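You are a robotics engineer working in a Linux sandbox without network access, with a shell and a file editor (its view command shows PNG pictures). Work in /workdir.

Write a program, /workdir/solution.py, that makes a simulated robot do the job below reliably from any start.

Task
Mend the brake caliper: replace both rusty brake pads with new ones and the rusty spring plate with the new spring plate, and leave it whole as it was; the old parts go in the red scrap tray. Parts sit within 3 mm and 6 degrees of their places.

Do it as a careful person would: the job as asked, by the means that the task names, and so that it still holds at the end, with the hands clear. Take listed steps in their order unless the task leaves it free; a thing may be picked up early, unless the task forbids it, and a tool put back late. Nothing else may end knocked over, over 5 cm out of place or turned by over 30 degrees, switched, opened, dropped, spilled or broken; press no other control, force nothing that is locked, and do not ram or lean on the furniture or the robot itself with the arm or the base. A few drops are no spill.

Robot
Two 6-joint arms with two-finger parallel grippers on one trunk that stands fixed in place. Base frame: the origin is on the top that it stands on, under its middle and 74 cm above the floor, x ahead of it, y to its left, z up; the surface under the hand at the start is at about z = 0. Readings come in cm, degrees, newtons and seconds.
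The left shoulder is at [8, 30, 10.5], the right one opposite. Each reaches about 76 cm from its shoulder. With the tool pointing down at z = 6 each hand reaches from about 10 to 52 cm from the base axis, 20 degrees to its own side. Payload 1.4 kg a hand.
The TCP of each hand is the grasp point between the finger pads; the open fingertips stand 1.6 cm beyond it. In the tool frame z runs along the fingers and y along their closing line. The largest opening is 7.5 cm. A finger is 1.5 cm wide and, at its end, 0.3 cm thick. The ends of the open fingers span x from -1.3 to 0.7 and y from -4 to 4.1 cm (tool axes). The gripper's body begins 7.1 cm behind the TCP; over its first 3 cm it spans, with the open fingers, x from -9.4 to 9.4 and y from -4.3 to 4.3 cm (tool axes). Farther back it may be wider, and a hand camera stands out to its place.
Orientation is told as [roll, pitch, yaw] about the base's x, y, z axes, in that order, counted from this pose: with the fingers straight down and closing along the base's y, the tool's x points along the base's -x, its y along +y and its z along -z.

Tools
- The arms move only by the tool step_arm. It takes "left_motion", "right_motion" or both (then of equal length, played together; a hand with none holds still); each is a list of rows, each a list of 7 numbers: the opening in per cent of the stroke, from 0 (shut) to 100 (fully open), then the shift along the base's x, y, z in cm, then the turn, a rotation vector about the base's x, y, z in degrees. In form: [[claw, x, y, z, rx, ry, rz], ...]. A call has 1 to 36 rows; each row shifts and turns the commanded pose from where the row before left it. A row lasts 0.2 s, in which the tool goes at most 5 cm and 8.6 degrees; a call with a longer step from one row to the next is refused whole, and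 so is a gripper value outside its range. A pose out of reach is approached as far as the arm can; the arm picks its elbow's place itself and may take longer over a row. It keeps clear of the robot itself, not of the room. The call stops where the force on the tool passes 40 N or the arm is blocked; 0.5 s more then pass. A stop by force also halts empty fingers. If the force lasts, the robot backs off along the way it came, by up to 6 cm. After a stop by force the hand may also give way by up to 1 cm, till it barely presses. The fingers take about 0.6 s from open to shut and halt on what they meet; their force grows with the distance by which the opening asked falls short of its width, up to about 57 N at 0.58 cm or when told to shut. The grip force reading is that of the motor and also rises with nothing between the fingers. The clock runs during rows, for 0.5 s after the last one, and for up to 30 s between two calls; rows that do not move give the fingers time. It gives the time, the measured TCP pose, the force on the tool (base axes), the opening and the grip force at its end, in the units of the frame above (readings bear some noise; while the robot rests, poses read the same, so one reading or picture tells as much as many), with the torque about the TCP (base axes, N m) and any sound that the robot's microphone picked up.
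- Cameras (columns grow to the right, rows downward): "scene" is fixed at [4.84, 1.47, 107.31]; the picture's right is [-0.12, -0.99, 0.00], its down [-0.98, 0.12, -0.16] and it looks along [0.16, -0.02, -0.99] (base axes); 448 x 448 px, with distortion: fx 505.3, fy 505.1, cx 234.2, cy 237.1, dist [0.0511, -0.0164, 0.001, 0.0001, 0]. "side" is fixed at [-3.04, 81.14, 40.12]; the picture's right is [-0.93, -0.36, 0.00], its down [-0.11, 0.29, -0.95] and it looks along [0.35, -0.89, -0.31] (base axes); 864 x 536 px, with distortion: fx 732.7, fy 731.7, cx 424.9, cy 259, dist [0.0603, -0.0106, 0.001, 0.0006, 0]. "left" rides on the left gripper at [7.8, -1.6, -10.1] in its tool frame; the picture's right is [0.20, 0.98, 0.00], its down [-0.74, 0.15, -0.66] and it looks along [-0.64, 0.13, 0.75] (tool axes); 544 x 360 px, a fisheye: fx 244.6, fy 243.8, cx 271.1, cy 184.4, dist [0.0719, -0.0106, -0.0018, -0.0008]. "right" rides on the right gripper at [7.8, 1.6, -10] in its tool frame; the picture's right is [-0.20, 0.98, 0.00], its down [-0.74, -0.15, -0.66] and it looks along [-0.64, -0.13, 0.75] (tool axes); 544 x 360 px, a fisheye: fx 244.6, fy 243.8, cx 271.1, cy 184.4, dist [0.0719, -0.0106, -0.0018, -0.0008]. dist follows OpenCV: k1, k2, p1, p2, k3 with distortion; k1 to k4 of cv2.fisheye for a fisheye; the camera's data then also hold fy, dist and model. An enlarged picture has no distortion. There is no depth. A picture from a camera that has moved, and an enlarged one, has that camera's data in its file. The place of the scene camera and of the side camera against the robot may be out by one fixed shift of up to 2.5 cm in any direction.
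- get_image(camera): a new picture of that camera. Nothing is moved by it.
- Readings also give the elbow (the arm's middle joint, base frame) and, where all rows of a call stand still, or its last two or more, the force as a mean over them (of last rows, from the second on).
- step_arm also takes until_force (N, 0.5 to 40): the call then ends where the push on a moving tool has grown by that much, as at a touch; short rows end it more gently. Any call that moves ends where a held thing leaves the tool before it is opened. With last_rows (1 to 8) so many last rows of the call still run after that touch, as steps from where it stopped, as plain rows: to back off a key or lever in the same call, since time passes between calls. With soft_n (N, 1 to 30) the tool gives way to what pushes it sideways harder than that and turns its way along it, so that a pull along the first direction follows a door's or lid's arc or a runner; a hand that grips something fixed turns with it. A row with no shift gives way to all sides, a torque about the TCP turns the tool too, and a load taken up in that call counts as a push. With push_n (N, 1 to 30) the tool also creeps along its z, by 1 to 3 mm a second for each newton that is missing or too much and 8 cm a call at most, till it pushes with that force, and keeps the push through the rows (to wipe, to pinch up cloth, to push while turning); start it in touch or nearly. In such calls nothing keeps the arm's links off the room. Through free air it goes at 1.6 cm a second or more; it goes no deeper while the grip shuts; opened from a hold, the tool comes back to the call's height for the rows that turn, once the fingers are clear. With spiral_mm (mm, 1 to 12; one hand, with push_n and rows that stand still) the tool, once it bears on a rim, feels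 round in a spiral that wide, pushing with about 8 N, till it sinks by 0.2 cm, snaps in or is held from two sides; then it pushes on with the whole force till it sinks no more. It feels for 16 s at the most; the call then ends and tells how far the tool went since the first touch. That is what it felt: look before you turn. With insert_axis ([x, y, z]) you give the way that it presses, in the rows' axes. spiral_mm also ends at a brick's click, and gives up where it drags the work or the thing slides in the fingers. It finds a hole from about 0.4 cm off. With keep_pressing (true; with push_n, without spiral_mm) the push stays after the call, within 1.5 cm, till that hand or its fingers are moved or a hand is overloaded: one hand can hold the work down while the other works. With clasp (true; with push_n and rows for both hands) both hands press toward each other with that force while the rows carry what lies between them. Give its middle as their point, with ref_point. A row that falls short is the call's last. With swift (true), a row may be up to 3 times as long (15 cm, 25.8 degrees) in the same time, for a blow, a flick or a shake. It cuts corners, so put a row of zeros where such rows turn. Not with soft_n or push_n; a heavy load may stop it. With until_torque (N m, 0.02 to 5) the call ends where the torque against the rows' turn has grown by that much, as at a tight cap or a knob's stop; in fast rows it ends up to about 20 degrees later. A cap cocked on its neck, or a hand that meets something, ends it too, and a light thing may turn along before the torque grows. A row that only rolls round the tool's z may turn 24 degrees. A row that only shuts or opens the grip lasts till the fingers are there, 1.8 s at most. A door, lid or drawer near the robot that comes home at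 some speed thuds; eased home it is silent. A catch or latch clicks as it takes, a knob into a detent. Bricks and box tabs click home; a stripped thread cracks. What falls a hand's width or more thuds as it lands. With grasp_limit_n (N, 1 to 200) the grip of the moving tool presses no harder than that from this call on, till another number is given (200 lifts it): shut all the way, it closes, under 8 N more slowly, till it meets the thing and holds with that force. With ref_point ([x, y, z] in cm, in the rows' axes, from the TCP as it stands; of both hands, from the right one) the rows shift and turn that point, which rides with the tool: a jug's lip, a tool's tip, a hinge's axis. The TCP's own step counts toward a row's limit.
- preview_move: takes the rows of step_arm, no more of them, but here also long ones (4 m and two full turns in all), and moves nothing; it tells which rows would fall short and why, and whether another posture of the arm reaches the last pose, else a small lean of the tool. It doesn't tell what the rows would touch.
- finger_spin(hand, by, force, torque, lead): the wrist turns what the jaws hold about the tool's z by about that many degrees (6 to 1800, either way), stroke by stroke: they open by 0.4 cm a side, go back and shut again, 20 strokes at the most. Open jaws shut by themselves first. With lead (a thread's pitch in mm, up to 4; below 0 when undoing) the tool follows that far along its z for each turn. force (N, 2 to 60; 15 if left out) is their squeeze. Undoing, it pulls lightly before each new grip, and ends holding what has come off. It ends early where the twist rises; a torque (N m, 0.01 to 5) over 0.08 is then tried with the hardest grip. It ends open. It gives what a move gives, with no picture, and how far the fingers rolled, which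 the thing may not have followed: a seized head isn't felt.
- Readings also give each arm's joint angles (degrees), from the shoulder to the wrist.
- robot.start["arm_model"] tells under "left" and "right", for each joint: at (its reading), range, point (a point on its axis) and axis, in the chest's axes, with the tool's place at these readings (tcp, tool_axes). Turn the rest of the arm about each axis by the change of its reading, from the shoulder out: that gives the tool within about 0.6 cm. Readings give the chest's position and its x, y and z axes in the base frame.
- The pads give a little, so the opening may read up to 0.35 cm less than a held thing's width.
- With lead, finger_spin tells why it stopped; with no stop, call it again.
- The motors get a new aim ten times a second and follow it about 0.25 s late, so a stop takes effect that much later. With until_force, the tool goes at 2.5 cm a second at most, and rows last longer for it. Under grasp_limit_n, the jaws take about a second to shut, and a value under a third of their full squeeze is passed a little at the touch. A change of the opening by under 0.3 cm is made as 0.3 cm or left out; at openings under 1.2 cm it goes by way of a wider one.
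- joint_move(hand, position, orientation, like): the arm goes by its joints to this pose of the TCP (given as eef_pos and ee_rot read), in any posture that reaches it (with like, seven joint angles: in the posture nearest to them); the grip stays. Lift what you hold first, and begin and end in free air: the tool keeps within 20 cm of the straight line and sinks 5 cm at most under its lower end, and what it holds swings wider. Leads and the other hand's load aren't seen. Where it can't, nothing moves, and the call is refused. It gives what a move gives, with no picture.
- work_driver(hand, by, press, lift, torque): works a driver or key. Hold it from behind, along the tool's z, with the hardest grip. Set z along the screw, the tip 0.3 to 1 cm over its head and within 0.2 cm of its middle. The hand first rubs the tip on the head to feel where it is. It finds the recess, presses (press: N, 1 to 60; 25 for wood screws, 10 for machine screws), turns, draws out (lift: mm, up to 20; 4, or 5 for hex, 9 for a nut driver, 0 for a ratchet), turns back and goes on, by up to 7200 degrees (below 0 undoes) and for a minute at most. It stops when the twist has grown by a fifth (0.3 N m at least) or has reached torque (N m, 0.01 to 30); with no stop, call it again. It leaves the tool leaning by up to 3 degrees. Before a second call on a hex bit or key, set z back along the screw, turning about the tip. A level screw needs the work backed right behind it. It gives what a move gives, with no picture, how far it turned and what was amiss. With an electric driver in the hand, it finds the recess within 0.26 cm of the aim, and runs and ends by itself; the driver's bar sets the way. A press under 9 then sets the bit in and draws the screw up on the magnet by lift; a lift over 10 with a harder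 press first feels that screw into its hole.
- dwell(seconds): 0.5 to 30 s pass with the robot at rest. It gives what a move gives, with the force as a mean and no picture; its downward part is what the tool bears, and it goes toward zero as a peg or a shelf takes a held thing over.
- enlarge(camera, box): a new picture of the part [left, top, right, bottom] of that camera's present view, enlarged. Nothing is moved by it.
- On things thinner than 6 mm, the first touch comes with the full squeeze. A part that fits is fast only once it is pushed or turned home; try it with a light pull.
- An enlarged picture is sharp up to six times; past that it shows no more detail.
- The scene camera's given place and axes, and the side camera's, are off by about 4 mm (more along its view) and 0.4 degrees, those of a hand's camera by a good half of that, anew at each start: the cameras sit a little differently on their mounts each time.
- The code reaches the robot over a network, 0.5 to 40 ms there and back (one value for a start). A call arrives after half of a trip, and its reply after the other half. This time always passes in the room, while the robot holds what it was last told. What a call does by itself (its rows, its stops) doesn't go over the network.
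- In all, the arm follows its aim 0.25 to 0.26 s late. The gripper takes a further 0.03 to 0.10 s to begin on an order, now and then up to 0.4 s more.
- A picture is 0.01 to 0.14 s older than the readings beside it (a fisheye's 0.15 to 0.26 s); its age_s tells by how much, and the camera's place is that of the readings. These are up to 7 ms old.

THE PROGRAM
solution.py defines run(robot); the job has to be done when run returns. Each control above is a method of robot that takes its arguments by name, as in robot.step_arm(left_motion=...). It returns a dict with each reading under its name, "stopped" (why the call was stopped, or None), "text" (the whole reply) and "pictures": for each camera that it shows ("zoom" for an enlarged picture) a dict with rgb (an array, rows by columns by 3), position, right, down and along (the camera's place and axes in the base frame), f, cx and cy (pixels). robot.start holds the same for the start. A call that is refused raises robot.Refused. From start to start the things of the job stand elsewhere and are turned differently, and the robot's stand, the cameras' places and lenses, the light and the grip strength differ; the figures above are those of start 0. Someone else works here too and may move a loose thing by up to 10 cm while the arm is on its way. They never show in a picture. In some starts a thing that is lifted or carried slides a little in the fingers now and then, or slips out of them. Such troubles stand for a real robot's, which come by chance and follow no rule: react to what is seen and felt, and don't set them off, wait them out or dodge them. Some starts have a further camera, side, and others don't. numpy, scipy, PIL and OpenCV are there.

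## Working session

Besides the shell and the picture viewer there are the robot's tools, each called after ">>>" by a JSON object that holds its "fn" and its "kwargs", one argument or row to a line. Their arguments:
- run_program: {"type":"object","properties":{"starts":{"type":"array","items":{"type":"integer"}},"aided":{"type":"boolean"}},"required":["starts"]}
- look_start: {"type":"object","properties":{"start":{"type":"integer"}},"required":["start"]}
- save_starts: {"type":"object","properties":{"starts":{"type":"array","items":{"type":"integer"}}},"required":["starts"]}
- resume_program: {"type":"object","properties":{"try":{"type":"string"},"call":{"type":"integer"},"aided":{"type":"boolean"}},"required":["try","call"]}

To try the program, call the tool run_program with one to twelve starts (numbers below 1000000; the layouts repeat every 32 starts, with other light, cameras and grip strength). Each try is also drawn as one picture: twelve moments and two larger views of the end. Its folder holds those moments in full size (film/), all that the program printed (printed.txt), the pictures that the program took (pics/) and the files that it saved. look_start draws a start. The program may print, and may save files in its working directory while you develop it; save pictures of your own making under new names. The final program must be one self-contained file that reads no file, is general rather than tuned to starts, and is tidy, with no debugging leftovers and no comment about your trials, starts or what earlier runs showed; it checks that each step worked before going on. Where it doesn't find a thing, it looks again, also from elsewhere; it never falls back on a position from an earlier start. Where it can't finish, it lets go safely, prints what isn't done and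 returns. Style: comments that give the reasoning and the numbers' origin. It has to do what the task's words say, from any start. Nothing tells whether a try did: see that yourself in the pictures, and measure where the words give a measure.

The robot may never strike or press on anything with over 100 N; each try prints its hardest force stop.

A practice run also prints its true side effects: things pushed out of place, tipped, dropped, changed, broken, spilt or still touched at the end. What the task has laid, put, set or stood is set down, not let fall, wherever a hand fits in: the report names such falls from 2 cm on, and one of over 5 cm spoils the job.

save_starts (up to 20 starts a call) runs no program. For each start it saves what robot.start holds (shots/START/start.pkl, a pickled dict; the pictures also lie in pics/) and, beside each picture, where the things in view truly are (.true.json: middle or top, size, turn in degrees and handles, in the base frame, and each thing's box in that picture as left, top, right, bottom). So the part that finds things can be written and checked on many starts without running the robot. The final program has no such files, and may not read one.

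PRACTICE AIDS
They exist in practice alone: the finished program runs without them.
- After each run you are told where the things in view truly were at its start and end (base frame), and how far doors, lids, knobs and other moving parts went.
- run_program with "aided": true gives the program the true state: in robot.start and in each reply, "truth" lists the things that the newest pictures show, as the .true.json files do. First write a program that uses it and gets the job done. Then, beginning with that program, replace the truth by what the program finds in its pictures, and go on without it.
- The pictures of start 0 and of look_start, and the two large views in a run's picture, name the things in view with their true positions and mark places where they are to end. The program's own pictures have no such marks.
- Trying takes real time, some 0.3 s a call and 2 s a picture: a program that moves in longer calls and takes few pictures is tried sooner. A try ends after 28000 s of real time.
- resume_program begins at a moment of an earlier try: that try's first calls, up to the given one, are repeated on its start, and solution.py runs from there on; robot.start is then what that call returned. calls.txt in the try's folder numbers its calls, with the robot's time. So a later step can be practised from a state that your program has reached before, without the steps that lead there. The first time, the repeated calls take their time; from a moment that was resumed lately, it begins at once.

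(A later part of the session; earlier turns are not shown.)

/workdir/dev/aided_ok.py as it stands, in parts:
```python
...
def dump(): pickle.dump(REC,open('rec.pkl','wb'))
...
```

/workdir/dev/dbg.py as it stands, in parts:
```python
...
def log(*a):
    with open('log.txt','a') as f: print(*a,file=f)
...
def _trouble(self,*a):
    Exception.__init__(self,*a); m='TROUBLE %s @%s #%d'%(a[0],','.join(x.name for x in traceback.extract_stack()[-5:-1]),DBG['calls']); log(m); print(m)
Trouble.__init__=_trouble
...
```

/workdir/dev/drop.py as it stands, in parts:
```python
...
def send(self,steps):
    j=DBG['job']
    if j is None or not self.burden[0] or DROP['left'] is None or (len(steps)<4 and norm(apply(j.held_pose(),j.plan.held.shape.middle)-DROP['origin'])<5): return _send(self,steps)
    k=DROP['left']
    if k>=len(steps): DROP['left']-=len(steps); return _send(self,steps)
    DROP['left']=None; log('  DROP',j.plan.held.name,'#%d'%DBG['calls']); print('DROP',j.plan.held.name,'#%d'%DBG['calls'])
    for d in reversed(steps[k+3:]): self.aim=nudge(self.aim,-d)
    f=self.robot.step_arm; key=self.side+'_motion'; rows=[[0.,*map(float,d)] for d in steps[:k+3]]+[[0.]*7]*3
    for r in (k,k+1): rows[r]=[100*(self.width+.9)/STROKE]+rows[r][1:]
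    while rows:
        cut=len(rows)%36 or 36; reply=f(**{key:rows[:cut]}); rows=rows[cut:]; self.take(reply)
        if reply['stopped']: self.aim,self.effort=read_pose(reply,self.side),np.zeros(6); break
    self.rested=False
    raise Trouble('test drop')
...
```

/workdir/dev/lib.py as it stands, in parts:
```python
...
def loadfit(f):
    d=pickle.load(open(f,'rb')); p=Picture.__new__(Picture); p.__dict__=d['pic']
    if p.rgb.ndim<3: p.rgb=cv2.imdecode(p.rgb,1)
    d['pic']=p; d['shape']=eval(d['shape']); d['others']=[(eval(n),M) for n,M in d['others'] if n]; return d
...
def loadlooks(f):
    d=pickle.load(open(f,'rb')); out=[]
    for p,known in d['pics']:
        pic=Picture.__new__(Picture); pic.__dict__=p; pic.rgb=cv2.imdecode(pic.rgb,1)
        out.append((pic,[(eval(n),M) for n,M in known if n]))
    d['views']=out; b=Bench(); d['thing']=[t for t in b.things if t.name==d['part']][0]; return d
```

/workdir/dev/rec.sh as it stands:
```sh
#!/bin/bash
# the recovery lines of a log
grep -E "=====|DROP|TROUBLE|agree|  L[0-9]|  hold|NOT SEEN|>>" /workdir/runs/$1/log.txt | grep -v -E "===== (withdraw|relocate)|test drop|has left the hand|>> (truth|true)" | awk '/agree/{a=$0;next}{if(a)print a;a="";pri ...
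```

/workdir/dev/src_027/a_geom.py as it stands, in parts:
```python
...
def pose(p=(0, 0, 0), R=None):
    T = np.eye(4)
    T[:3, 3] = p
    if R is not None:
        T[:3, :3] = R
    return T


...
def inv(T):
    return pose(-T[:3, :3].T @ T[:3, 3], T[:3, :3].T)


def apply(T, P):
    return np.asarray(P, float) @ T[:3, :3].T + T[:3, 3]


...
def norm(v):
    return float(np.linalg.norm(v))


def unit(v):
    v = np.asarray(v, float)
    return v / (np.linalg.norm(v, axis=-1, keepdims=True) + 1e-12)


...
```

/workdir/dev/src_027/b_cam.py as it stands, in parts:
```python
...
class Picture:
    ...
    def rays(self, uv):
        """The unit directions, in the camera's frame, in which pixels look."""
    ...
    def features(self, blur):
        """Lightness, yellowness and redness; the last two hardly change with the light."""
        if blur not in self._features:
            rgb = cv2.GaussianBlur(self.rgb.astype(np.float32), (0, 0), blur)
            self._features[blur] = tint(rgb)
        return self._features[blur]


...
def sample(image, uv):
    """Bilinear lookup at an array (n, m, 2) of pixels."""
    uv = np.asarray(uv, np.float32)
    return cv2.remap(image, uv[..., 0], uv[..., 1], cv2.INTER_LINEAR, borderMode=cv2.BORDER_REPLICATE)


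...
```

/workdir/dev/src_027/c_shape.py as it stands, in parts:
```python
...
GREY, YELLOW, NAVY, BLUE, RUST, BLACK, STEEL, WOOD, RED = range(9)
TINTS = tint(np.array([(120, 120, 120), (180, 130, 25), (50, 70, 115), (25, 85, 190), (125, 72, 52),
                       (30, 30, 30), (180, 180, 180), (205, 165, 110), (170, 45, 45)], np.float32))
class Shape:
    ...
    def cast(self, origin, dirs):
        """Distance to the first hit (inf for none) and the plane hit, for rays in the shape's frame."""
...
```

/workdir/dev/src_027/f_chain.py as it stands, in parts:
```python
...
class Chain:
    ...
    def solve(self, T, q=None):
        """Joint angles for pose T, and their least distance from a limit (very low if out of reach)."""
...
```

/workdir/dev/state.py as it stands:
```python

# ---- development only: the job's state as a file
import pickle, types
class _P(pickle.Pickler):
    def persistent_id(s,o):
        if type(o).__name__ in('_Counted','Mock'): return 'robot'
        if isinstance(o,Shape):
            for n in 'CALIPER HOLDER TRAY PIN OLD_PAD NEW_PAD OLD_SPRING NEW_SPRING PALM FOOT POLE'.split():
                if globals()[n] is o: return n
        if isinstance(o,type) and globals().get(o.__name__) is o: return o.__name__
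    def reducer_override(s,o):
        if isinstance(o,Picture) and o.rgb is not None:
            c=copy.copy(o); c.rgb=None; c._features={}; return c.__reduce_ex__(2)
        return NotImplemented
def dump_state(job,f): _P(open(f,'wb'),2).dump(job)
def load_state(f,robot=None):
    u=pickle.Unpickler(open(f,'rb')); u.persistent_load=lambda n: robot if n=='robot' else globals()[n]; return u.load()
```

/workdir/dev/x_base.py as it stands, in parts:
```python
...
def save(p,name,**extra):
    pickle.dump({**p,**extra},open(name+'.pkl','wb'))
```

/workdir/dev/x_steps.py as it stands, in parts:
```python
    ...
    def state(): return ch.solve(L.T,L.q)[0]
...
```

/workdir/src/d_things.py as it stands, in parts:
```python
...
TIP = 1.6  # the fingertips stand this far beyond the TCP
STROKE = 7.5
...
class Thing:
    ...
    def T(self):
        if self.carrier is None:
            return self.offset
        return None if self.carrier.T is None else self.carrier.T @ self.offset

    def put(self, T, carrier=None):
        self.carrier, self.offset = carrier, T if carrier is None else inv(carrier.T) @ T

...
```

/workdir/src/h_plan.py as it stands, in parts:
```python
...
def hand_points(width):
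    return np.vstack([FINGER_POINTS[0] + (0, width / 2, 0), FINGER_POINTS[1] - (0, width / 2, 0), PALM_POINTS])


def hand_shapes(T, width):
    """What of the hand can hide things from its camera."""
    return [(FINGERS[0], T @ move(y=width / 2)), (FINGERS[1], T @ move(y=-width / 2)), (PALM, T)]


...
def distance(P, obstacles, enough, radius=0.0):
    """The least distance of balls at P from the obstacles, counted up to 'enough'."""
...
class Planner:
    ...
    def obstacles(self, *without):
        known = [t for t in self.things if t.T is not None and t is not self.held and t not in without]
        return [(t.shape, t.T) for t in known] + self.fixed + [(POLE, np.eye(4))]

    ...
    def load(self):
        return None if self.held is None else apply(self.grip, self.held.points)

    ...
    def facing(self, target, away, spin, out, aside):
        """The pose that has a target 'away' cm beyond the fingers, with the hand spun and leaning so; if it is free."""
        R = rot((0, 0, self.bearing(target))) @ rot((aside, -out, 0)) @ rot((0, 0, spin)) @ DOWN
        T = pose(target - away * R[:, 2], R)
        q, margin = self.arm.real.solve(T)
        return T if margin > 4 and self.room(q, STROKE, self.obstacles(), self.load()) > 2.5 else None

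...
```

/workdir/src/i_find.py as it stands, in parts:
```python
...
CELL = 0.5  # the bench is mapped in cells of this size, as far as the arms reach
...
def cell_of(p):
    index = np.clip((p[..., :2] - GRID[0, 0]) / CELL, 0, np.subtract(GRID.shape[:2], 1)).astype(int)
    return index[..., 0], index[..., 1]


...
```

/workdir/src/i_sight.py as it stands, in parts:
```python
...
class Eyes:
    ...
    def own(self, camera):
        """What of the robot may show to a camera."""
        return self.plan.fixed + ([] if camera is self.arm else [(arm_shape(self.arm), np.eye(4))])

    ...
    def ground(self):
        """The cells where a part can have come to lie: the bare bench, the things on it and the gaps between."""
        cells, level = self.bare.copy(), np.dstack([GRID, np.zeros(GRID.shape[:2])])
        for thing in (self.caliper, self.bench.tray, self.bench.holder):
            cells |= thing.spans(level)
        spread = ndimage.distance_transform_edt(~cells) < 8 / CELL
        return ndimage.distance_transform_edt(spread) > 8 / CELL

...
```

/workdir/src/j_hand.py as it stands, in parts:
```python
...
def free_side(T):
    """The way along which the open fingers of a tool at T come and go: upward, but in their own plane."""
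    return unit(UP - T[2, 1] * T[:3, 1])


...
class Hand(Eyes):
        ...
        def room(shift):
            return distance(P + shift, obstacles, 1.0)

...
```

```bash
cd /workdir && sed -i 's/log(m); print(m)/log(m)/' dev/dbg.py && sed -i "s/; print('DROP',j.plan.held.name,'#%d'%DBG\['calls'\])//" dev/drop.py && for s in 3 5 20; do echo "--- $s"; dev/rec.sh 029_start$s 170 | awk '/DROP new pad/{n++; buf=""} {if(n)buf=buf"\n"$0} END{print buf}' | head -14; done
```

```text
--- 3

  DROP new pad #456
  L095_NEW_PAD close [ 19.68 -16.52  17.89] 0 truth [([19.9, -23.1, 4.8], -84.0, 7), ([20.7, -19.9, 4.6], 96.0, 58)]
  L096_NEW_PAD wide [ 19.68 -16.52  17.89] 0 truth [([19.9, -23.1, 4.8], -84.0, 7), ([20.7, -19.9, 4.6], 96.0, 58)]
  L099_NEW_PAD close [ 38.41 -27.25   0.89] 3 truth [([19.9, -23.1, 4.8], -84.0, 7), ([20.7, -19.9, 4.6], 96.0, 58)]
     agree 0.22 [ 36.53 -21.18   7.36] up [ 0.06 -0.02  1.  ] apart 0.53 61s
  L104_NEW_PAD close [ 25. -18.] 3 truth [([19.9, -23.1, 4.8], -84.0, 7), ([20.7, -19.9, 4.6], 96.0, 58)]
     agree 0.31 [ 17.72 -20.05   1.44] up [-0.99 -0.01 -0.17] apart 0.68 29s
  L108_NEW_PAD close [ 31.14 -24.11   2.91] 3 truth [([19.9, -23.1, 4.8], -84.0, 7), ([20.7, -19.9, 4.6], 96.0, 58)]
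     agree 0.23 [ 36.09 -20.35   6.99] up [ 0.02 -0.03  1.  ] apart 0.61 38s
  L112_NEW_PAD close [ 42.15 -18.     1.09] 3 truth [([19.9, -23.1, 4.8], -84.0, 7), ([20.7, -19.9, 4.6], 96.0, 58)]
     agree 0.18 [ 36.64 -20.76   9.94] up [0.13 0.03 0.99] apart 0.54 78s
  L116_NEW_PAD close [ 32.85 -29.5    1.02] 3 truth [([19.9, -23.1, 4.8], -84.0, 7), ([20.7, -19.9, 4.6], 96.0, 58)]
     agree 0.24 [ 36.18 -21.29   7.45] up [-0.02 -0.01  1.  ] apart 0.62 64s
--- 5

  DROP new pad #516
   >> heard: thud
  L120_NEW_PAD close [31.55  9.6  18.38] 3 truth [([28.9, 14.9, 4.3], -90.0, 24), ([31.5, 8.8, 7.2], 90.0, 0)]
     agree 0.18 [30.51  5.16  6.57] up [-0.03  0.1   0.99] apart 0.81 63s
  L123_NEW_PAD wide [31.55  9.6  18.38] 3 truth [([28.9, 14.9, 4.3], -90.0, 24), ([31.5, 8.8, 7.2], 90.0, 0)]
  L128_NEW_PAD close [32.77  4.7   1.97] 3 truth [([28.9, 14.9, 4.3], -90.0, 24), ([31.5, 8.8, 7.2], 90.0, 0)]
     agree 0.17 [30.8   5.08  7.61] up [0.09 0.08 0.99] apart 1.10 36s
  L130_NEW_PAD close [28.03  2.1   1.39] 3 truth [([28.9, 14.9, 4.3], -90.0, 24), ([31.5, 8.8, 7.2], 90.0, 0)]
     agree 0.21 [32.86  2.5   0.92] up [-1.    0.06 -0.02] apart 0.58 54s
  L132_NEW_PAD close [30.42 22.27  4.7 ] 3 truth [([28.9, 14.9, 4.3], -90.0, 24), ([31.5, 8.8, 7.2], 90.0, 0)]
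     agree 0.24 [28.32 14.54  4.21] up [-0.42 -0.    0.91] apart 1.12 51s
  L138_NEW_PAD close [ 30.29 -14.25   3.  ] 3 truth [([28.9, 14.9, 4.3], -90.0, 24), ([31.5, 8.8, 7.2], 90.0, 0)]
     agree 0.19 [30.21  2.47  1.25] up [0.96 0.01 0.26] apart 1.13 24s
--- 20

  DROP new pad #381
   >> heard: thud
  L076_NEW_PAD close [10.5  -5.87 33.18] 3 truth [([14.9, -7.2, 4.8], -8.0, 0), ([10.2, 3.2, 4.6], 180.0, 3)]
     agree 0.31 [10.72  2.96  4.6 ] up [0.01 0.05 1.  ] apart 0.81 37s
  L078_NEW_PAD wide [10.5  -5.87 33.18] 3 truth [([14.9, -7.2, 4.8], -8.0, 0), ([10.2, 3.2, 4.6], 180.0, 3)]
  L083_NEW_PAD close [35.85 -0.38  0.96] 3 truth [([14.9, -7.2, 4.8], -8.0, 0), ([10.2, 3.2, 4.6], 180.0, 3)]
     agree 0.24 [32.77 -2.77 -0.03] up [ 1.    0.03 -0.  ] apart 1.02 27s
  L085_NEW_PAD close [12.  6.] 3 truth [([14.9, -7.2, 4.8], -8.0, 0), ([10.2, 3.2, 4.6], 180.0, 3)]
     agree 0.23 [10.87  3.14  4.43] up [0.01 0.05 1.  ] apart 0.61 44s
  L087_NEW_PAD close [10.5 10.5] 3 truth [([14.9, -7.2, 4.8], -8.0, 0), ([10.2, 3.2, 4.6], 180.0, 3)]
     agree 0.27 [10.82  3.13  4.49] up [0.01 0.04 1.  ] apart 0.55 40s
  L089_NEW_PAD close [ 24.09 -13.99  11.76] 3 truth [([14.9, -7.2, 4.8], -8.0, 0), ([10.2, 3.2, 4.6], 180.0, 3)]
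     agree 0.22 [30.75 -6.77  6.61] up [-0.02  0.05  1.  ] apart 0.84 61s
```

```bash
cd /workdir && python3 - <<'EOF'
from PIL import Image
import numpy as np
ims=[Image.open(f) for f in ['runs/029_start3/L104_NEW_PAD.jpg','runs/029_start5/L132_NEW_PAD.jpg','runs/029_start20/L076_NEW_PAD.jpg']]
W=Image.new('RGB',(1350,1350))
for k,i in enumerate(ims): W.paste(i.resize((1350,450)),(0,450*k))
W.save('dev/m.png')
EOF
```

```text
(no output)
```

View /workdir/dev/m.png

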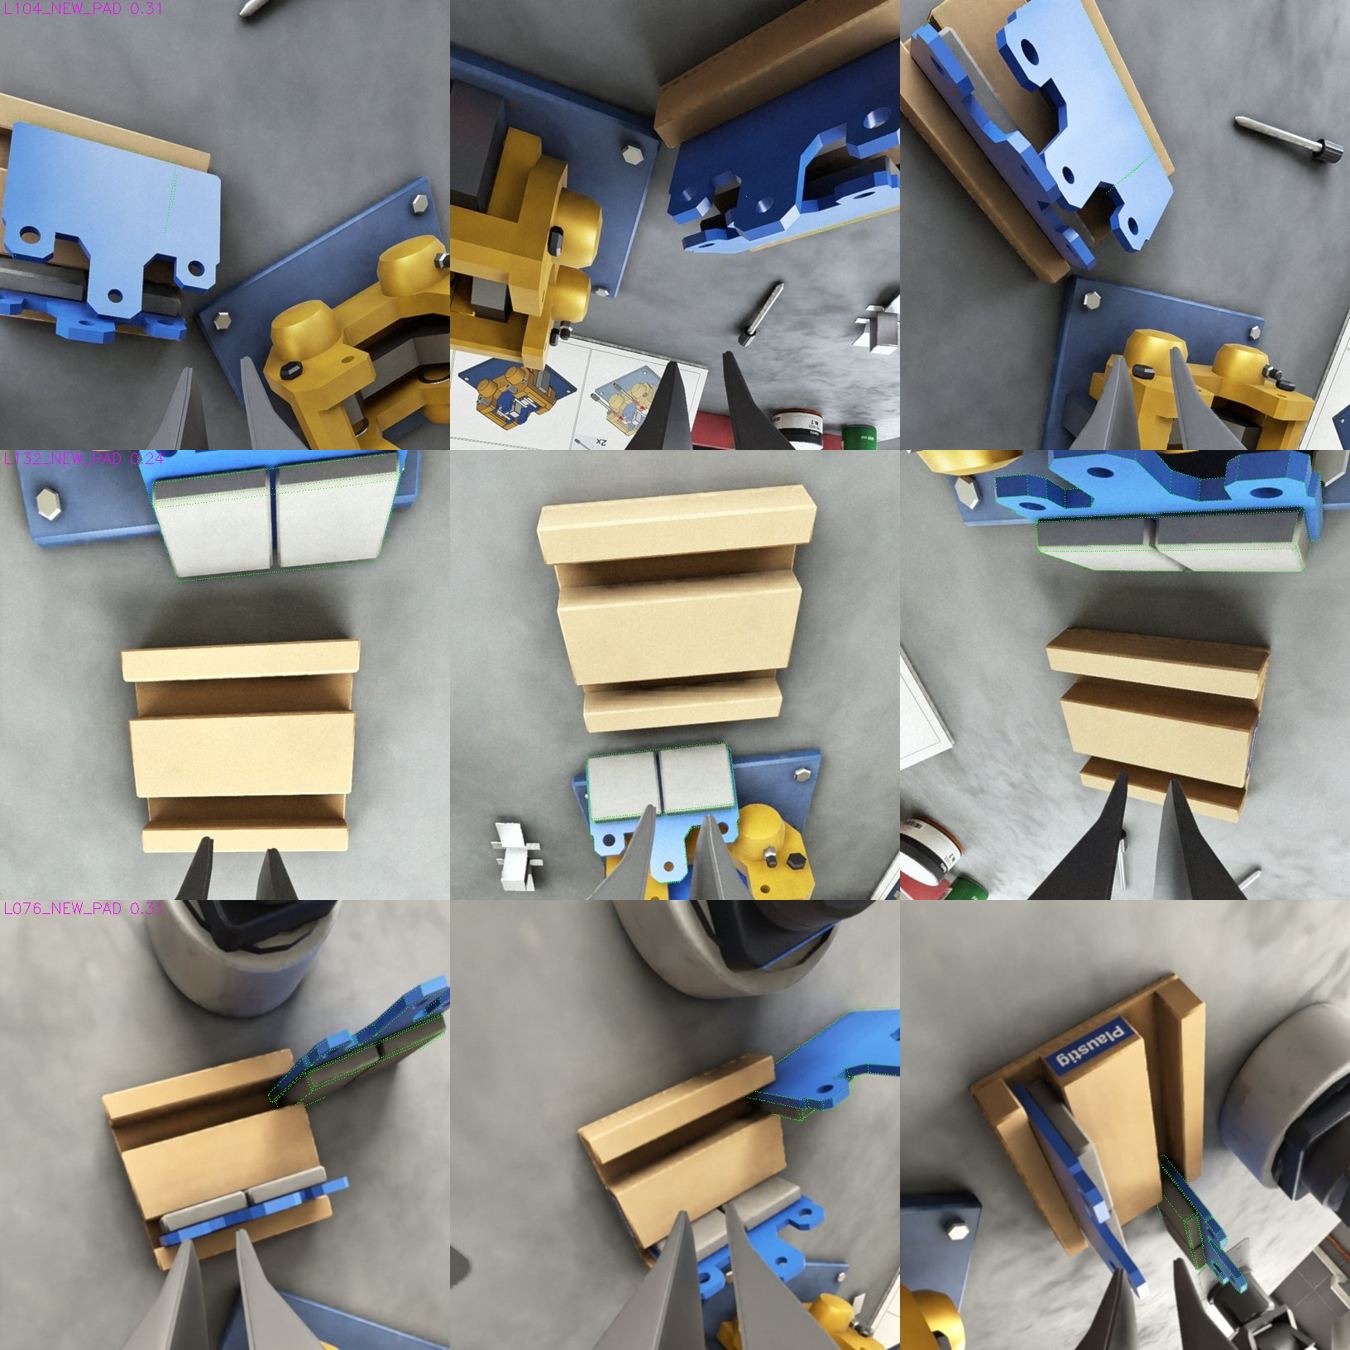

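```bash
cd /workdir && for d in runs/0*; do if [ -f $d/log.txt ]; then awk -v d=$d '/^===== (remove_pin|scrap|fit_)/{s=$0; n++} /held thing left the tool/ && /TROUBLE/ {print d, n, s, $NF}' $d/log.txt; fi; done; grep -l "held thing left" runs/*/printed.txt | tr '\n' ' '; ls runs | sed 's/_start.*//' | uniq -c | tr '\n' ' '
```

```text
runs/025_start124 1 ===== remove_pin pin #54 261s #75
runs/026_start155 2 ===== remove_pin pin #100 310s #122
runs/026_start155 4 ===== scrap rusty spring plate #128 343s #145
runs/026_start158 6 ===== fit_pad new pad #236 529s #250
runs/028_start20 1 ===== remove_pin pin #73 243s #95
runs/029_start15 3 ===== remove_pin pin #131 270s #159
runs/025_start124/printed.txt runs/026_start155/printed.txt runs/026_start158/printed.txt runs/028_start20/printed.txt runs/029_start15/printed.txt       1 003       1 004       1 005       6 006       3 007       1 008       1 009       3 010       1 011       1 012       1 013       1 014       1 015       2 016       2 017       2 018       3 019       2 020       2 021       2 022       2 023       4 024      12 025      12 026       4 027       8 028       6 029 
```

```bash
cd /workdir && cat dev/t15.py; for s in 30 15 22 5; do echo "--- $s"; dev/rec.sh 029_start$s 150 | grep -B3 -m40 "no room to reach" | grep -E "  L[0-9]|agree|no room" | awk '/no room/{if(p!=$0)print a"\n"b"\n"$0; p=$0} {a=b;b=$0}' | awk 'NR%3==1{k=$1; sub(/^L[0-9]+/,"",k); show=(k!=last); last=k} show' ; done
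```

```text
exec(open('/workdir/dev/lib.py').read()); exec(open('/workdir/dev/state.py').read())
import re
for f in sys.argv[1:]:
    d=loadlooks(f); th=d['thing']; j=load_state(sorted(glob.glob(os.path.dirname(f)+'/state_*.pkl'))[0]); g=j.ground()
    if not d['truth'] or len(d['views'])<2 or not d['close']: continue
    spot=np.r_[d['spot'][:2], np.interp(norm(d['spot'][:2] - j.caliper.T[:2, 3]), (6, 16), (8, 2))]
    if min(norm(spot[:2]-c[:2]) for c,_,_ in d['truth'])>35: continue
    t=time.time(); H=Hunt([Clues(p,k,spot,g) for p,k in d['views']],th)
    err=lambda T:min(norm(apply(T,th.shape.middle)-c) for c,_,_ in d['truth'])
    s,T=H.best(spot,[d['T']]+[d['seat']@pose(x) for x in th.shifts()])
    m=H.weigh(T[None,:3,:3],(T@H.middle)[None,:3,3],.07)[0]
    print(f[-28:].ljust(28),len(H.looks),'truth at %2.0f'%min(norm(spot[:2]-c[:2]) for c,_,_ in d['truth']),'| %.2f m%.3f e%.1f'%(s,m,err(T)),'%.0fs'%(time.time()-t),flush=True)
--- 30
TROUBLE there is no room to reach the rusty pad @pick,handhold,handhold,first #469
     agree 0.57 [ 38.34 -34.13   3.51] up [-0.81  0.01  0.59] apart 1.05 16s
TROUBLE there is no room to reach the rusty pad @pick,handhold,handhold,first #479
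--- 15
TROUBLE there is no room to reach the rusty pad @pick,handhold,handhold,first #273
     agree 0.71 [ 39.31 -29.48   1.28] up [ 1.    0.   -0.01] apart 1.12 6s
TROUBLE there is no room to reach the rusty pad @pick,handhold,handhold,first #283
--- 22
TROUBLE there is no room to reach the rusty spring plate @pick,handhold,handhold,first #241
     agree 0.52 [ 33.16 -27.67   2.01] up [-0.95  0.01 -0.31] apart 0.98 6s
TROUBLE there is no room to reach the rusty spring plate @pick,handhold,handhold,first #251
--- 5
TROUBLE there is no room to reach the rusty pad @pick,handhold,handhold,first #391
     agree 0.50 [ 48.08 -11.31   2.91] up [-0.84 -0.    0.55] apart 1.17 8s
TROUBLE there is no room to reach the rusty pad @pick,handhold,handhold,first #401
```

```bash
cd /workdir && dev/rec.sh 029_start30 150 | awk '/DROP new pad #671/{p=1} p' | grep -v "^     agree 0.[012]" | grep -v "  L[0-9]" | head -24; echo; dev/rec.sh 029_start15 150 | awk '/DROP new pad/{p=1} p' | grep -v "^     agree 0.[012]" | grep -v "  L[0-9]"| head -24; echo; dev/rec.sh 029_start22 150 | awk '/DROP new spring/{p=1} p' | head -40
```

```text
  DROP new pad #671
TROUBLE the new pad was not found @persist,g,relocate,find #847
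     agree 0.30 [15.25 41.63 19.74] up [ 0.19 -0.05  0.98] apart 0.70 20s
     agree 0.49 [31.55  9.11  9.28] up [ 0.02 -0.01  1.  ] apart 1.01 43s
===== fit_pad new pad #996 3603s
TROUBLE the fingers missed the new pad @g,fit_pad,take_out,close_on #1008
     agree 0.43 [32.96  3.29  0.41] up [-1.    0.   -0.01] apart 0.56 35s
===== fit_pad new pad #1041 3796s
===== pick new pad  #1041 3796s
TROUBLE there is no room to reach the new pad @pick,handhold,handhold,first #1041
     agree 0.46 [32.91  3.23  0.34] up [-1.   -0.01 -0.02] apart 0.54 25s
===== fit_pad new pad #1052 3857s
===== pick new pad  #1052 3857s
TROUBLE there is no room to reach the new pad @pick,handhold,handhold,first #1052
     agree 0.46 [32.95  3.22  0.38] up [-1.    0.   -0.01] apart 0.54 28s
===== fit_pad new pad #1063 3927s
===== pick new pad  #1063 3927s
TROUBLE there is no room to reach the new pad @pick,handhold,handhold,first #1063
     agree 0.48 [32.9   3.2   0.32] up [-1.    0.   -0.02] apart 0.54 36s
===== fit_pad new pad #1074 3998s
===== pick new pad  #1074 3998s
TROUBLE there is no room to reach the new pad @pick,handhold,handhold,first #1074
     agree 0.46 [32.8   3.24  0.33] up [-1.   -0.   -0.04] apart 0.55 26s
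===== fit_pad new pad #1085 4059s

  DROP new pad #401
   >> heard: thud
     agree 0.42 [32.53  3.16  0.46] up [-1.   -0.02 -0.05] apart 0.98 28s
===== fit_pad new pad #457 1143s
===== pick new pad  #457 1143s
TROUBLE there is no room to reach the new pad @pick,handhold,handhold,first #457
     agree 0.32 [32.08  3.36  0.31] up [-1.   -0.   -0.02] apart 0.54 44s
     agree 0.33 [30.7   8.91  9.3 ] up [0. 0. 1.] apart 1.09 27s
TROUBLE the new pad was not found @persist,g,relocate,find #572
     agree 0.32 [30.7   8.9   9.31] up [ 0. -0.  1.] apart 1.09 24s
TROUBLE the new pad was not found @persist,g,relocate,find #683
     agree 0.48 [32.2   3.16  0.34] up [-1.   -0.01 -0.04] apart 0.53 55s
===== fit_pad new pad #692 2525s
===== pick new pad  #692 2525s
TROUBLE there is no room to reach the new pad @pick,handhold,handhold,first #692
     agree 0.31 [30.7   8.9   9.32] up [-0.   -0.01  1.  ] apart 1.09 26s
     agree 0.49 [30.21  3.03  0.2 ] up [-1.   -0.02  0.02] apart 0.55 64s
===== fit_pad new pad #731 2772s
===== pick new pad  #731 2772s
TROUBLE there is no room to reach the new pad @pick,handhold,handhold,first #731
     agree 0.65 [30.25  3.01  0.16] up [-1.    0.    0.03] apart 0.54 10s
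===== fit_pad new pad #741 2820s
===== pick new pad  #741 2820s
TROUBLE there is no room to reach the new pad @pick,handhold,handhold,first #741

  DROP new spring plate #506
  L103_NEW_SPRING close [22.27 34.18 14.  ] 0 truth [([21.7, 33.4, 1.4], 39.0, 108)]
  L104_NEW_SPRING wide [22.27 34.18 14.  ] 0 truth [([21.7, 33.4, 1.4], 39.0, 108)]
  L109_NEW_SPRING close [20.59 38.35  4.91] 1 truth [([21.7, 33.4, 1.4], 39.0, 108)]
  L111_NEW_SPRING close [36.5 45.5] 3 truth [([21.7, 33.4, 1.4], 39.0, 108)]
     agree 0.09 [45.68 34.64  9.45] up [ 0.23 -0.19  0.95] apart 1.12 28s
  L114_NEW_SPRING close [10.5 38.5] 0 truth [([21.7, 33.4, 1.4], 39.0, 108)]
  L117_NEW_SPRING close [37.82 19.08  2.47] 3 truth [([21.7, 33.4, 1.4], 39.0, 108)]
     agree 0.13 [35.42 23.49  0.1 ] up [ 0.53 -0.05 -0.84] apart 1.08 16s
  L120_NEW_SPRING close [37.5 40.5] 3 truth [([21.7, 33.4, 1.4], 39.0, 108)]
     agree 0.07 [38.22 42.15  1.32] up [0.1  0.21 0.97] apart 0.69 45s
  L122_NEW_SPRING close [10.  19.5] 0 truth [([21.7, 33.4, 1.4], 39.0, 108)]
  L127_NEW_SPRING close [50.79 36.93  3.68] 3 truth [([21.7, 33.4, 1.4], 39.0, 108)]
     agree 0.12 [58.53 31.23  3.96] up [-0.97 -0.25  0.05] apart 1.12 27s
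  L129_NEW_SPRING close [10.61 24.71  4.38] 0 truth [([21.7, 33.4, 1.4], 39.0, 108)]
  L132_NEW_SPRING close [13.  50.5] 3 truth [([21.7, 33.4, 1.4], 39.0, 108)]
     agree 0.12 [20.96 33.75  1.6 ] up [0.12 0.02 0.99] apart 1.13 33s
TROUBLE the new spring plate was not found @persist,g,relocate,find #599
  L133_NEW_SPRING close [22.27 34.18 14.  ] 0 truth [([21.7, 33.4, 1.4], 39.0, 108)]
  L134_NEW_SPRING wide [22.27 34.18 14.  ] 0 truth [([21.7, 33.4, 1.4], 39.0, 108)]
  L137_NEW_SPRING close [37.  45.5] 3 truth [([21.7, 33.4, 1.4], 39.0, 108)]
     agree 0.20 [36.45 31.4  16.98] up [-0.91 -0.35 -0.22] apart 1.11 47s
  L140_NEW_SPRING close [10.5 38.5] 0 truth [([21.7, 33.4, 1.4], 39.0, 108)]
  L143_NEW_SPRING close [51.13 37.06  4.2 ] 3 truth [([21.7, 33.4, 1.4], 39.0, 108)]
     agree 0.11 [60.02 30.26  3.33] up [-0.97  0.2  -0.13] apart 1.12 59s
  L145_NEW_SPRING close [39.  18.5] 3 truth [([21.7, 33.4, 1.4], 39.0, 108)]
     agree 0.21 [32.88  8.96 19.71] up [ 0.7   0.43 -0.57] apart 1.08 37s
  L148_NEW_SPRING close [38.  41.5] 3 truth [([21.7, 33.4, 1.4], 39.0, 108)]
     agree 0.13 [51.15 33.62  9.72] up [ 0.95 -0.1   0.3 ] apart 1.12 18s
  L152_NEW_SPRING close [22.5 27.5] 3 truth [([21.7, 33.4, 1.4], 39.0, 108)]
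     agree 0.53 [21.42 33.03  1.3 ] up [-0.95 -0.01 -0.31] apart 0.72 10s
===== fit_spring new spring plate #665 1813s
===== pick new spring plate  #665 1813s
TROUBLE there is no room to reach the new spring plate @pick,handhold,handhold,first #665
  L155_NEW_SPRING close [21.42 33.03  1.38] 3 truth [([21.7, 33.4, 1.4], 39.0, 108)]
     agree 0.57 [21.29 33.2   1.33] up [-0.95 -0.01 -0.31] apart 0.95 7s
===== fit_spring new spring plate #676 1847s
===== pick new spring plate  #676 1847s
TROUBLE there is no room to reach the new spring plate @pick,handhold,handhold,first #676
  L158_NEW_SPRING close [21.29 33.2   1.38] 3 truth [([21.7, 33.4, 1.4], 39.0, 108)]
```

```bash
cd /workdir && cat > dev/t20.py <<'EOF'
exec(open('/workdir/dev/lib.py').read()); exec(open('/workdir/dev/state.py').read())
for run,target in (('029_start22',(22.27,34.18,2)),('029_start3',(19.68,-16.52,2))):
    j=load_state(sorted(glob.glob(f'/workdir/runs/{run}/state_*.pkl'))[-1]); target=np.array(target)
    clutter = np.minimum(1.5 * CELL * ndimage.distance_transform_edt(~j.ground()), 28)
    for away in (15,23):
        L=[(more,out,spin,aside,j.plan.facing(target, away + more, spin, out, aside)) for more in (0, 5, -5) for out in (-28,-16,-4,8, 20, 32, 44) for spin in (0, 45, -45, 90, -90) for aside in (0, 15, -15, 30, -30)]
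        L=[l for l in L if l[-1] is not None]
        K=[l for l in L if all((P[:, 2] > clutter[cell_of(P)]).all() for P in [apply(l[-1], hand_points(STROKE))])]
        print(run,away,collections.Counter(l[1] for l in L),collections.Counter(l[1] for l in K))
    g=j.ground(); print('\n'.join(''.join('#' if v else '.' for v in r[::4][::-1]) for r in g[::6][::-1]))
EOF
python3 dev/t20.py
```

```text
029_start22 15 Counter({-4: 21, 8: 18, 20: 2}) Counter({-4: 21, 8: 18, 20: 2})
029_start22 23 Counter() Counter()
..................................................................
..................................................................
..................................................................
..................................................................
...........##.....................................................
..###########.....................................................
#############.....................................................
##############....................................................
..################................................................
...##########################........####.........................
....###########################....###############................
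.....#############################################................
......############################################................
......############################################................
.....#############################################................
....##############################################................
....##############################################................
...###############################################................
..####################################............................
#####################################.............................
#####################################.............................
#####################################.............................
#############........#################............................
############...........##############.............................
###########............##############.............................
##########..............############..............................
029_start3 15 Counter({8: 14, 20: 10}) Counter({8: 14, 20: 10})
029_start3 23 Counter({20: 3}) Counter({20: 3})
...................................................#####..........
..................................................#######.........
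................................................##########........
............................................################......
...........................................##################.....
..........................................#####################...
........................................##########################
......................................############################
....................................###########################...
...................................###########################....
.....................####........############################.....
....................######.....##############################.....
....................########################################......
....................#######################################.......
......................######################################......
.......................#####################################......
.......................######################################.....
........................######################################....
...........................###################################....
............................################################......
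............................###############################.......
............................#############################.........
............................################.......#####..........
............................##############...........#............
.............................############.........................
.............................############.........................
```

```bash
cd /workdir && cat > dev/t21.py <<'EOF'
exec(open('/workdir/dev/lib.py').read()); exec(open('/workdir/dev/state.py').read())
run='029_start22'
j=load_state(sorted(glob.glob(f'/workdir/runs/{run}/state_*.pkl'))[-1]); part=j.bench.spring
d=loadlooks(f'/workdir/runs/{run}/L158_NEW_SPRING.pkl'); T=d['T']; part.put(T); print(T, j.arm.real.base, j.arm.real.low, j.arm.real.high)
why=collections.Counter()
for tw in part.twins:
  for g in part.makeshift:
    goal=T@tw@g.T
    if goal[2,2]>-0.4: continue
    if apply(goal, hand_points(g.opening))[:, 2].min() < 0: why['bench']+=1; continue
    way = [pose(k * free_side(goal)) @ goal for k in (0, 1.3, 2.6)]
    c=min(min(distance(apply(M, hand_points(width)), [(part.shape, T)], 1),distance(apply(T, part.points), hand_shapes(M, width), 1)) for M, width in [(goal, g.thickness + 0.2)] + [(M, g.opening) for M in way])
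    if c<.03: why['part']+=1; continue
    q,m=j.arm.real.solve(goal)
    r=j.plan.room(q,g.opening,j.plan.obstacles(part),None,1)
    print(apply(g.T,(0,0,TIP)).round(1),g.thickness,goal[:3,2].round(2),goal[:3,0].round(2),'%.0f'%m,np.round(r,2),q.round())
print(why)
EOF
python3 dev/t21.py | head -60
```

```text
[[ 0.24  0.63 -0.74 22.54]
 [ 0.2  -0.77 -0.6  34.22]
 [-0.95  0.   -0.31  1.91]
 [ 0.    0.    0.    1.  ]] [ 6.   30.    6.42] [-148.21  -86.7    30.07  -87.95    0.12 -117.31] [172.79 119.3  175.07  88.05 176.12 118.69]
[0.5 0.  2.3] 1.6 [ 0.42  0.35 -0.84] [0.65 0.53 0.54] 8 -2.25 [ 49. -44. 167.  57. 122. -92.]
[0.5 0.  2.4] 1.6 [ 0.24  0.2  -0.95] [0.74 0.6  0.31] -2 -2.78 [  23.  -47.  161.   59.  105. -119.]
[0.5 0.  2.5] 1.6 [ 0.04  0.03 -1.  ] [0.77 0.63 0.05] -21 -1.83 [   3.  -36.  153.   62.   92. -138.]
[ 0.5 -0.   2.3] 1.6 [ 0.42  0.35 -0.84] [-0.65 -0.53 -0.54] 17 -1.78 [  5. -46. 158.  45. 112.  40.]
[ 0.4 -0.   2.2] 1.6 [ 0.57  0.47 -0.67] [-0.52 -0.42 -0.74] 10 -1.91 [ 26. -56. 165.  48. 132.  57.]
[0.  0.  2.4] 1.6 [ 0.42  0.35 -0.84] [0.65 0.53 0.54] 9 -2.05 [ 51. -44. 166.  59. 122. -89.]
[0.  0.  2.4] 1.6 [ 0.24  0.2  -0.95] [0.74 0.6  0.31] -1 -2.88 [  24.  -47.  160.   60.  105. -118.]
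[0.  0.  2.4] 1.6 [ 0.04  0.03 -1.  ] [0.77 0.63 0.05] -21 -2.06 [   3.  -36.  152.   63.   92. -138.]
[0.  0.  2.4] 1.6 [-0.16 -0.13 -0.98] [ 0.76  0.62 -0.21] -33 -0.92 [ -10.  -20.  143.   69.   84. -151.]
[0.  0.  2.4] 1.6 [ 0.24  0.2  -0.95] [-0.74 -0.6  -0.31] 25 -1.4 [ -8. -32. 150.  48.  99.  30.]
[0.  0.  2.4] 1.6 [ 0.42  0.35 -0.84] [-0.65 -0.53 -0.54] 17 -1.8 [  6. -47. 158.  47. 112.  41.]
[0.  0.  2.4] 1.6 [ 0.57  0.47 -0.67] [-0.52 -0.42 -0.74] 11 -1.64 [ 29. -55. 164.  51. 133.  60.]
[-0.5  0.   2.3] 1.6 [ 0.42  0.35 -0.84] [0.65 0.53 0.54] 8 -2.25 [ 49. -44. 167.  57. 122. -92.]
[-0.5  0.   2.4] 1.6 [ 0.24  0.2  -0.95] [0.74 0.6  0.31] -2 -2.78 [  23.  -47.  161.   59.  105. -119.]
[-0.5  0.   2.5] 1.6 [ 0.04  0.03 -1.  ] [0.77 0.63 0.05] -21 -1.83 [   3.  -36.  153.   62.   92. -138.]
[-0.5  0.   2.3] 1.6 [ 0.42  0.35 -0.84] [-0.65 -0.53 -0.54] 17 -1.78 [  5. -46. 158.  45. 112.  40.]
[-0.4  0.   2.2] 1.6 [ 0.57  0.47 -0.67] [-0.52 -0.42 -0.74] 10 -1.91 [ 26. -56. 165.  48. 132.  57.]
[0.  0.  2.4] 1.6 [ 0.42  0.35 -0.84] [0.65 0.53 0.54] 9 -2.05 [ 51. -44. 166.  59. 122. -89.]
[0.  0.  2.4] 1.6 [ 0.24  0.2  -0.95] [0.74 0.6  0.31] -1 -2.88 [  24.  -47.  160.   60.  105. -118.]
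[0.  0.  2.4] 1.6 [ 0.04  0.03 -1.  ] [0.77 0.63 0.05] -21 -2.06 [   3.  -36.  152.   63.   92. -138.]
[0.  0.  2.4] 1.6 [-0.16 -0.13 -0.98] [ 0.76  0.62 -0.21] -33 -0.92 [ -10.  -20.  143.   69.   84. -151.]
[0.  0.  2.4] 1.6 [ 0.24  0.2  -0.95] [-0.74 -0.6  -0.31] 25 -1.4 [ -8. -32. 150.  48.  99.  30.]
[0.  0.  2.4] 1.6 [ 0.42  0.35 -0.84] [-0.65 -0.53 -0.54] 17 -1.8 [  6. -47. 158.  47. 112.  41.]
[0.  0.  2.4] 1.6 [ 0.57  0.47 -0.67] [-0.52 -0.42 -0.74] 11 -1.64 [ 29. -55. 164.  51. 133.  60.]
Counter({'bench': 24, 'part': 24})
```

```bash
cd /workdir && cat > dev/t22.py <<'EOF'
exec(open('/workdir/dev/lib.py').read()); exec(open('/workdir/dev/state.py').read())
# which close looks have the truth in view
import re
rows=[]
for f in sorted(glob.glob('/workdir/runs/02[789]_*/L*.pkl')):
    d=pickle.load(open(f,'rb'))
    if not d['close'] or len(d['pics'])<2 or not d['truth']: continue
    near=min(norm(np.array(d['spot'][:2])-c[:2]) for c,_,_ in d['truth'])
    rows.append((f.split('runs/')[1][:-4],near,[c for c,_,_ in d['truth']]))
print(len(rows), collections.Counter((r[0].split('_',2)[2],r[1]<9) for r in rows))
pickle.dump(rows,open('/workdir/dev/lrows.pkl','wb'))
EOF
python3 dev/t22.py; python3 - <<'EOF'
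exec(open('/workdir/dev/lib.py').read())
# hue statistics of the new pad where it is known to be
for f,T in (('029_start5/L132_NEW_PAD',None),('029_start3/L104_NEW_PAD',None),('029_start20/L076_NEW_PAD',None)):
    d=loadlooks('/workdir/runs/'+f+'.pkl')
    for pic,k in d['views']:
        im=pic.features(1.0); med=np.median(im.reshape(-1,3),0); h=(im-med)[...,1:].reshape(-1,2); l=(im-med)[...,0].ravel()
        s=h@TINTS[BLUE,1:]/(TINTS[BLUE,1:]@TINTS[BLUE,1:]); m=s>0.2
        a=np.degrees(np.arctan2(-h[m,1],-h[m,0]))
        print(f[-24:],m.sum(),'strength',np.percentile(s[m],[10,30,50,70,90]),'angle',np.percentile(a,[10,50,90]).round(),'light',np.percentile(l[m],[10,50,90]))
print(np.degrees(np.arctan2(-TINTS[[NAVY,BLUE],2],-TINTS[[NAVY,BLUE],1])),TINTS[[NAVY,BLUE]])
EOF
```

```text
394 Counter({('NEW_PAD', False): 104, ('NEW_PAD', True): 100, ('OLD_PAD', True): 55, ('PIN', True): 49, ('OLD_PAD', False): 27, ('PIN', False): 23, ('OLD_SPRING', True): 12, ('NEW_SPRING', False): 11, ('NEW_SPRING', True): 8, ('OLD_SPRING', False): 5})
029_start5/L132_NEW_PAD 24997 strength [0.24 0.27 0.28 0.39 0.69] angle [20. 22. 31.] light [-0.63 -0.26 -0.06]
029_start5/L132_NEW_PAD 13557 strength [0.23 0.27 0.3  0.33 0.43] angle [20. 23. 32.] light [-0.59 -0.24  0.22]
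029_start5/L132_NEW_PAD 32127 strength [0.25 0.51 0.55 0.6  0.72] angle [17. 23. 34.] light [-0.77 -0.28  0.04]
029_start3/L104_NEW_PAD 54020 strength [0.23 0.26 0.28 0.32 0.61] angle [17. 23. 29.] light [-0.58 -0.05  0.34]
029_start3/L104_NEW_PAD 61755 strength [0.23 0.27 0.43 0.57 0.66] angle [12. 18. 23.] light [-0.66 -0.43  0.25]
029_start3/L104_NEW_PAD 36858 strength [0.21 0.24 0.26 0.34 0.61] angle [12. 20. 27.] light [-0.76 -0.33  0.42]
029_start20/L076_NEW_PAD 17111 strength [0.24 0.27 0.39 0.54 0.68] angle [16. 21. 26.] light [-0.83 -0.32  0.01]
029_start20/L076_NEW_PAD 23941 strength [0.25 0.54 0.64 0.69 0.73] angle [18. 24. 30.] light [-0.66 -0.12  0.07]
029_start20/L076_NEW_PAD 12895 strength [0.22 0.3  0.42 0.57 0.67] angle [11. 17. 22.] light [-1.08 -0.58 -0.18]
[19.98 23.96] [[ 4.59 -0.56 -0.2 ]
 [ 4.79 -1.12 -0.5 ]]
```

```bash
cd /workdir && cat > dev/t23.py <<'EOF'
exec(open('/workdir/dev/lib.py').read())
import re,random
random.seed(1); S=collections.defaultdict(list)
for run in sorted(glob.glob('/workdir/runs/02[69]_*')):
    L=[l.split()[0] for l in open(run+'/log.txt') if re.match(r'  f\d+_\w+ sight\w* 0\.[5-9]',l)]
    for n in random.sample(L,min(14,len(L))):
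        d=loadfit(f'{run}/{n}.pkl'); pic=d['pic']
        uv=np.stack(np.meshgrid(np.arange(0,pic.w,4),np.arange(0,pic.h,4)),-1); r=pic.rays(uv)
        dep,st,_=cast([(s,inv(pic.T)@T) for s,T in [(d['shape'],d['T'])]+d['others']],r.reshape(-1,3)); dep,st=dep.reshape(r.shape[:2]),st.reshape(r.shape[:2])
        im=pic.features(1.0)[::4,::4]; b=np.isinf(dep)
        if b.sum()<600: continue
        look=im-np.median(im[b],0)
        for k in range(1,9):
            m=ndimage.binary_erosion((st==k)&~b,iterations=2)
            if m.sum()>30: v=look[m]; S[k].append(v[np.random.randint(len(v),size=60)])
        m=ndimage.binary_erosion(b,iterations=2); v=look[m]; S[0].append(v[np.random.randint(len(v),size=60)])
for k,n in enumerate('GREY YELLOW NAVY BLUE RUST BLACK STEEL WOOD RED'.split()):
    if not S[k]: continue
    v=np.vstack(S[k]); own=TINTS[k,1:]; pc=[2,10,30,50,70,90,98]
    if norm(own)>0:
        s=v[:,1:]@own/(own@own); a=np.degrees(np.arctan2(np.cross(own,v[:,1:]),v[:,1:]@own))
        print(n,len(S[k]),'|own| %.2f'%norm(own),'strength',np.percentile(s,pc),'angle',np.percentile(a,[10,50,90]).round(),'light',np.percentile(v[:,0],[10,50,90]))
    else: print(n,len(S[k]),'hue',np.percentile(np.linalg.norm(v[:,1:],axis=1),pc),'along blue',np.percentile(v[:,1:]@unit(TINTS[BLUE,1:]),pc),'light',np.percentile(v[:,0],[10,50,90]))
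EOF
python3 dev/t23.py 2>&1 | grep -v Warn
```

```text
  s=v[:,1:]@own/(own@own); a=np.degrees(np.arctan2(np.cross(own,v[:,1:]),v[:,1:]@own))
GREY 252 hue [0.   0.   0.01 0.02 0.03 0.1  0.71] along blue [-0.61 -0.06 -0.01  0.    0.01  0.03  0.15] light [-0.41  0.    0.25]
YELLOW 142 |own| 1.06 strength [0.34 0.59 0.68 0.72 0.76 0.83 0.89] angle [-5.  1.  7.] light [-0.49  0.03  0.24]
NAVY 157 |own| 0.60 strength [-0.28  0.22  0.39  0.49  0.55  0.61  0.8 ] angle [-2.  2.  7.] light [-0.81 -0.32 -0.01]
BLUE 71 |own| 1.23 strength [-0.    0.36  0.53  0.62  0.69  0.77  0.83] angle [-10.  -2.   5.] light [-0.89 -0.15  0.19]
RUST 116 |own| 0.68 strength [0.56 0.66 0.78 0.87 0.92 0.99 1.12] angle [-4. -2.  2.] light [-0.87 -0.18  0.14]
BLACK 80 hue [0.01 0.02 0.03 0.05 0.07 0.12 0.73] along blue [-0.72 -0.11 -0.05 -0.01  0.02  0.05  0.08] light [-1.28 -0.91 -0.03]
STEEL 84 hue [0.01 0.03 0.06 0.08 0.1  0.12 0.15] along blue [-0.14 -0.12 -0.1  -0.08 -0.06 -0.02  0.02] light [-0.19  0.21  0.46]
WOOD 52 |own| 0.47 strength [-0.28  0.54  0.72  0.89  1.    1.15  1.33] angle [-3.  5. 10.] light [-0.95 -0.43  0.25]
RED 117 |own| 1.31 strength [0.44 0.61 0.68 0.72 0.8  0.92 0.97] angle [-2. -0.  1.] light [-0.47 -0.11  0.14]
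```

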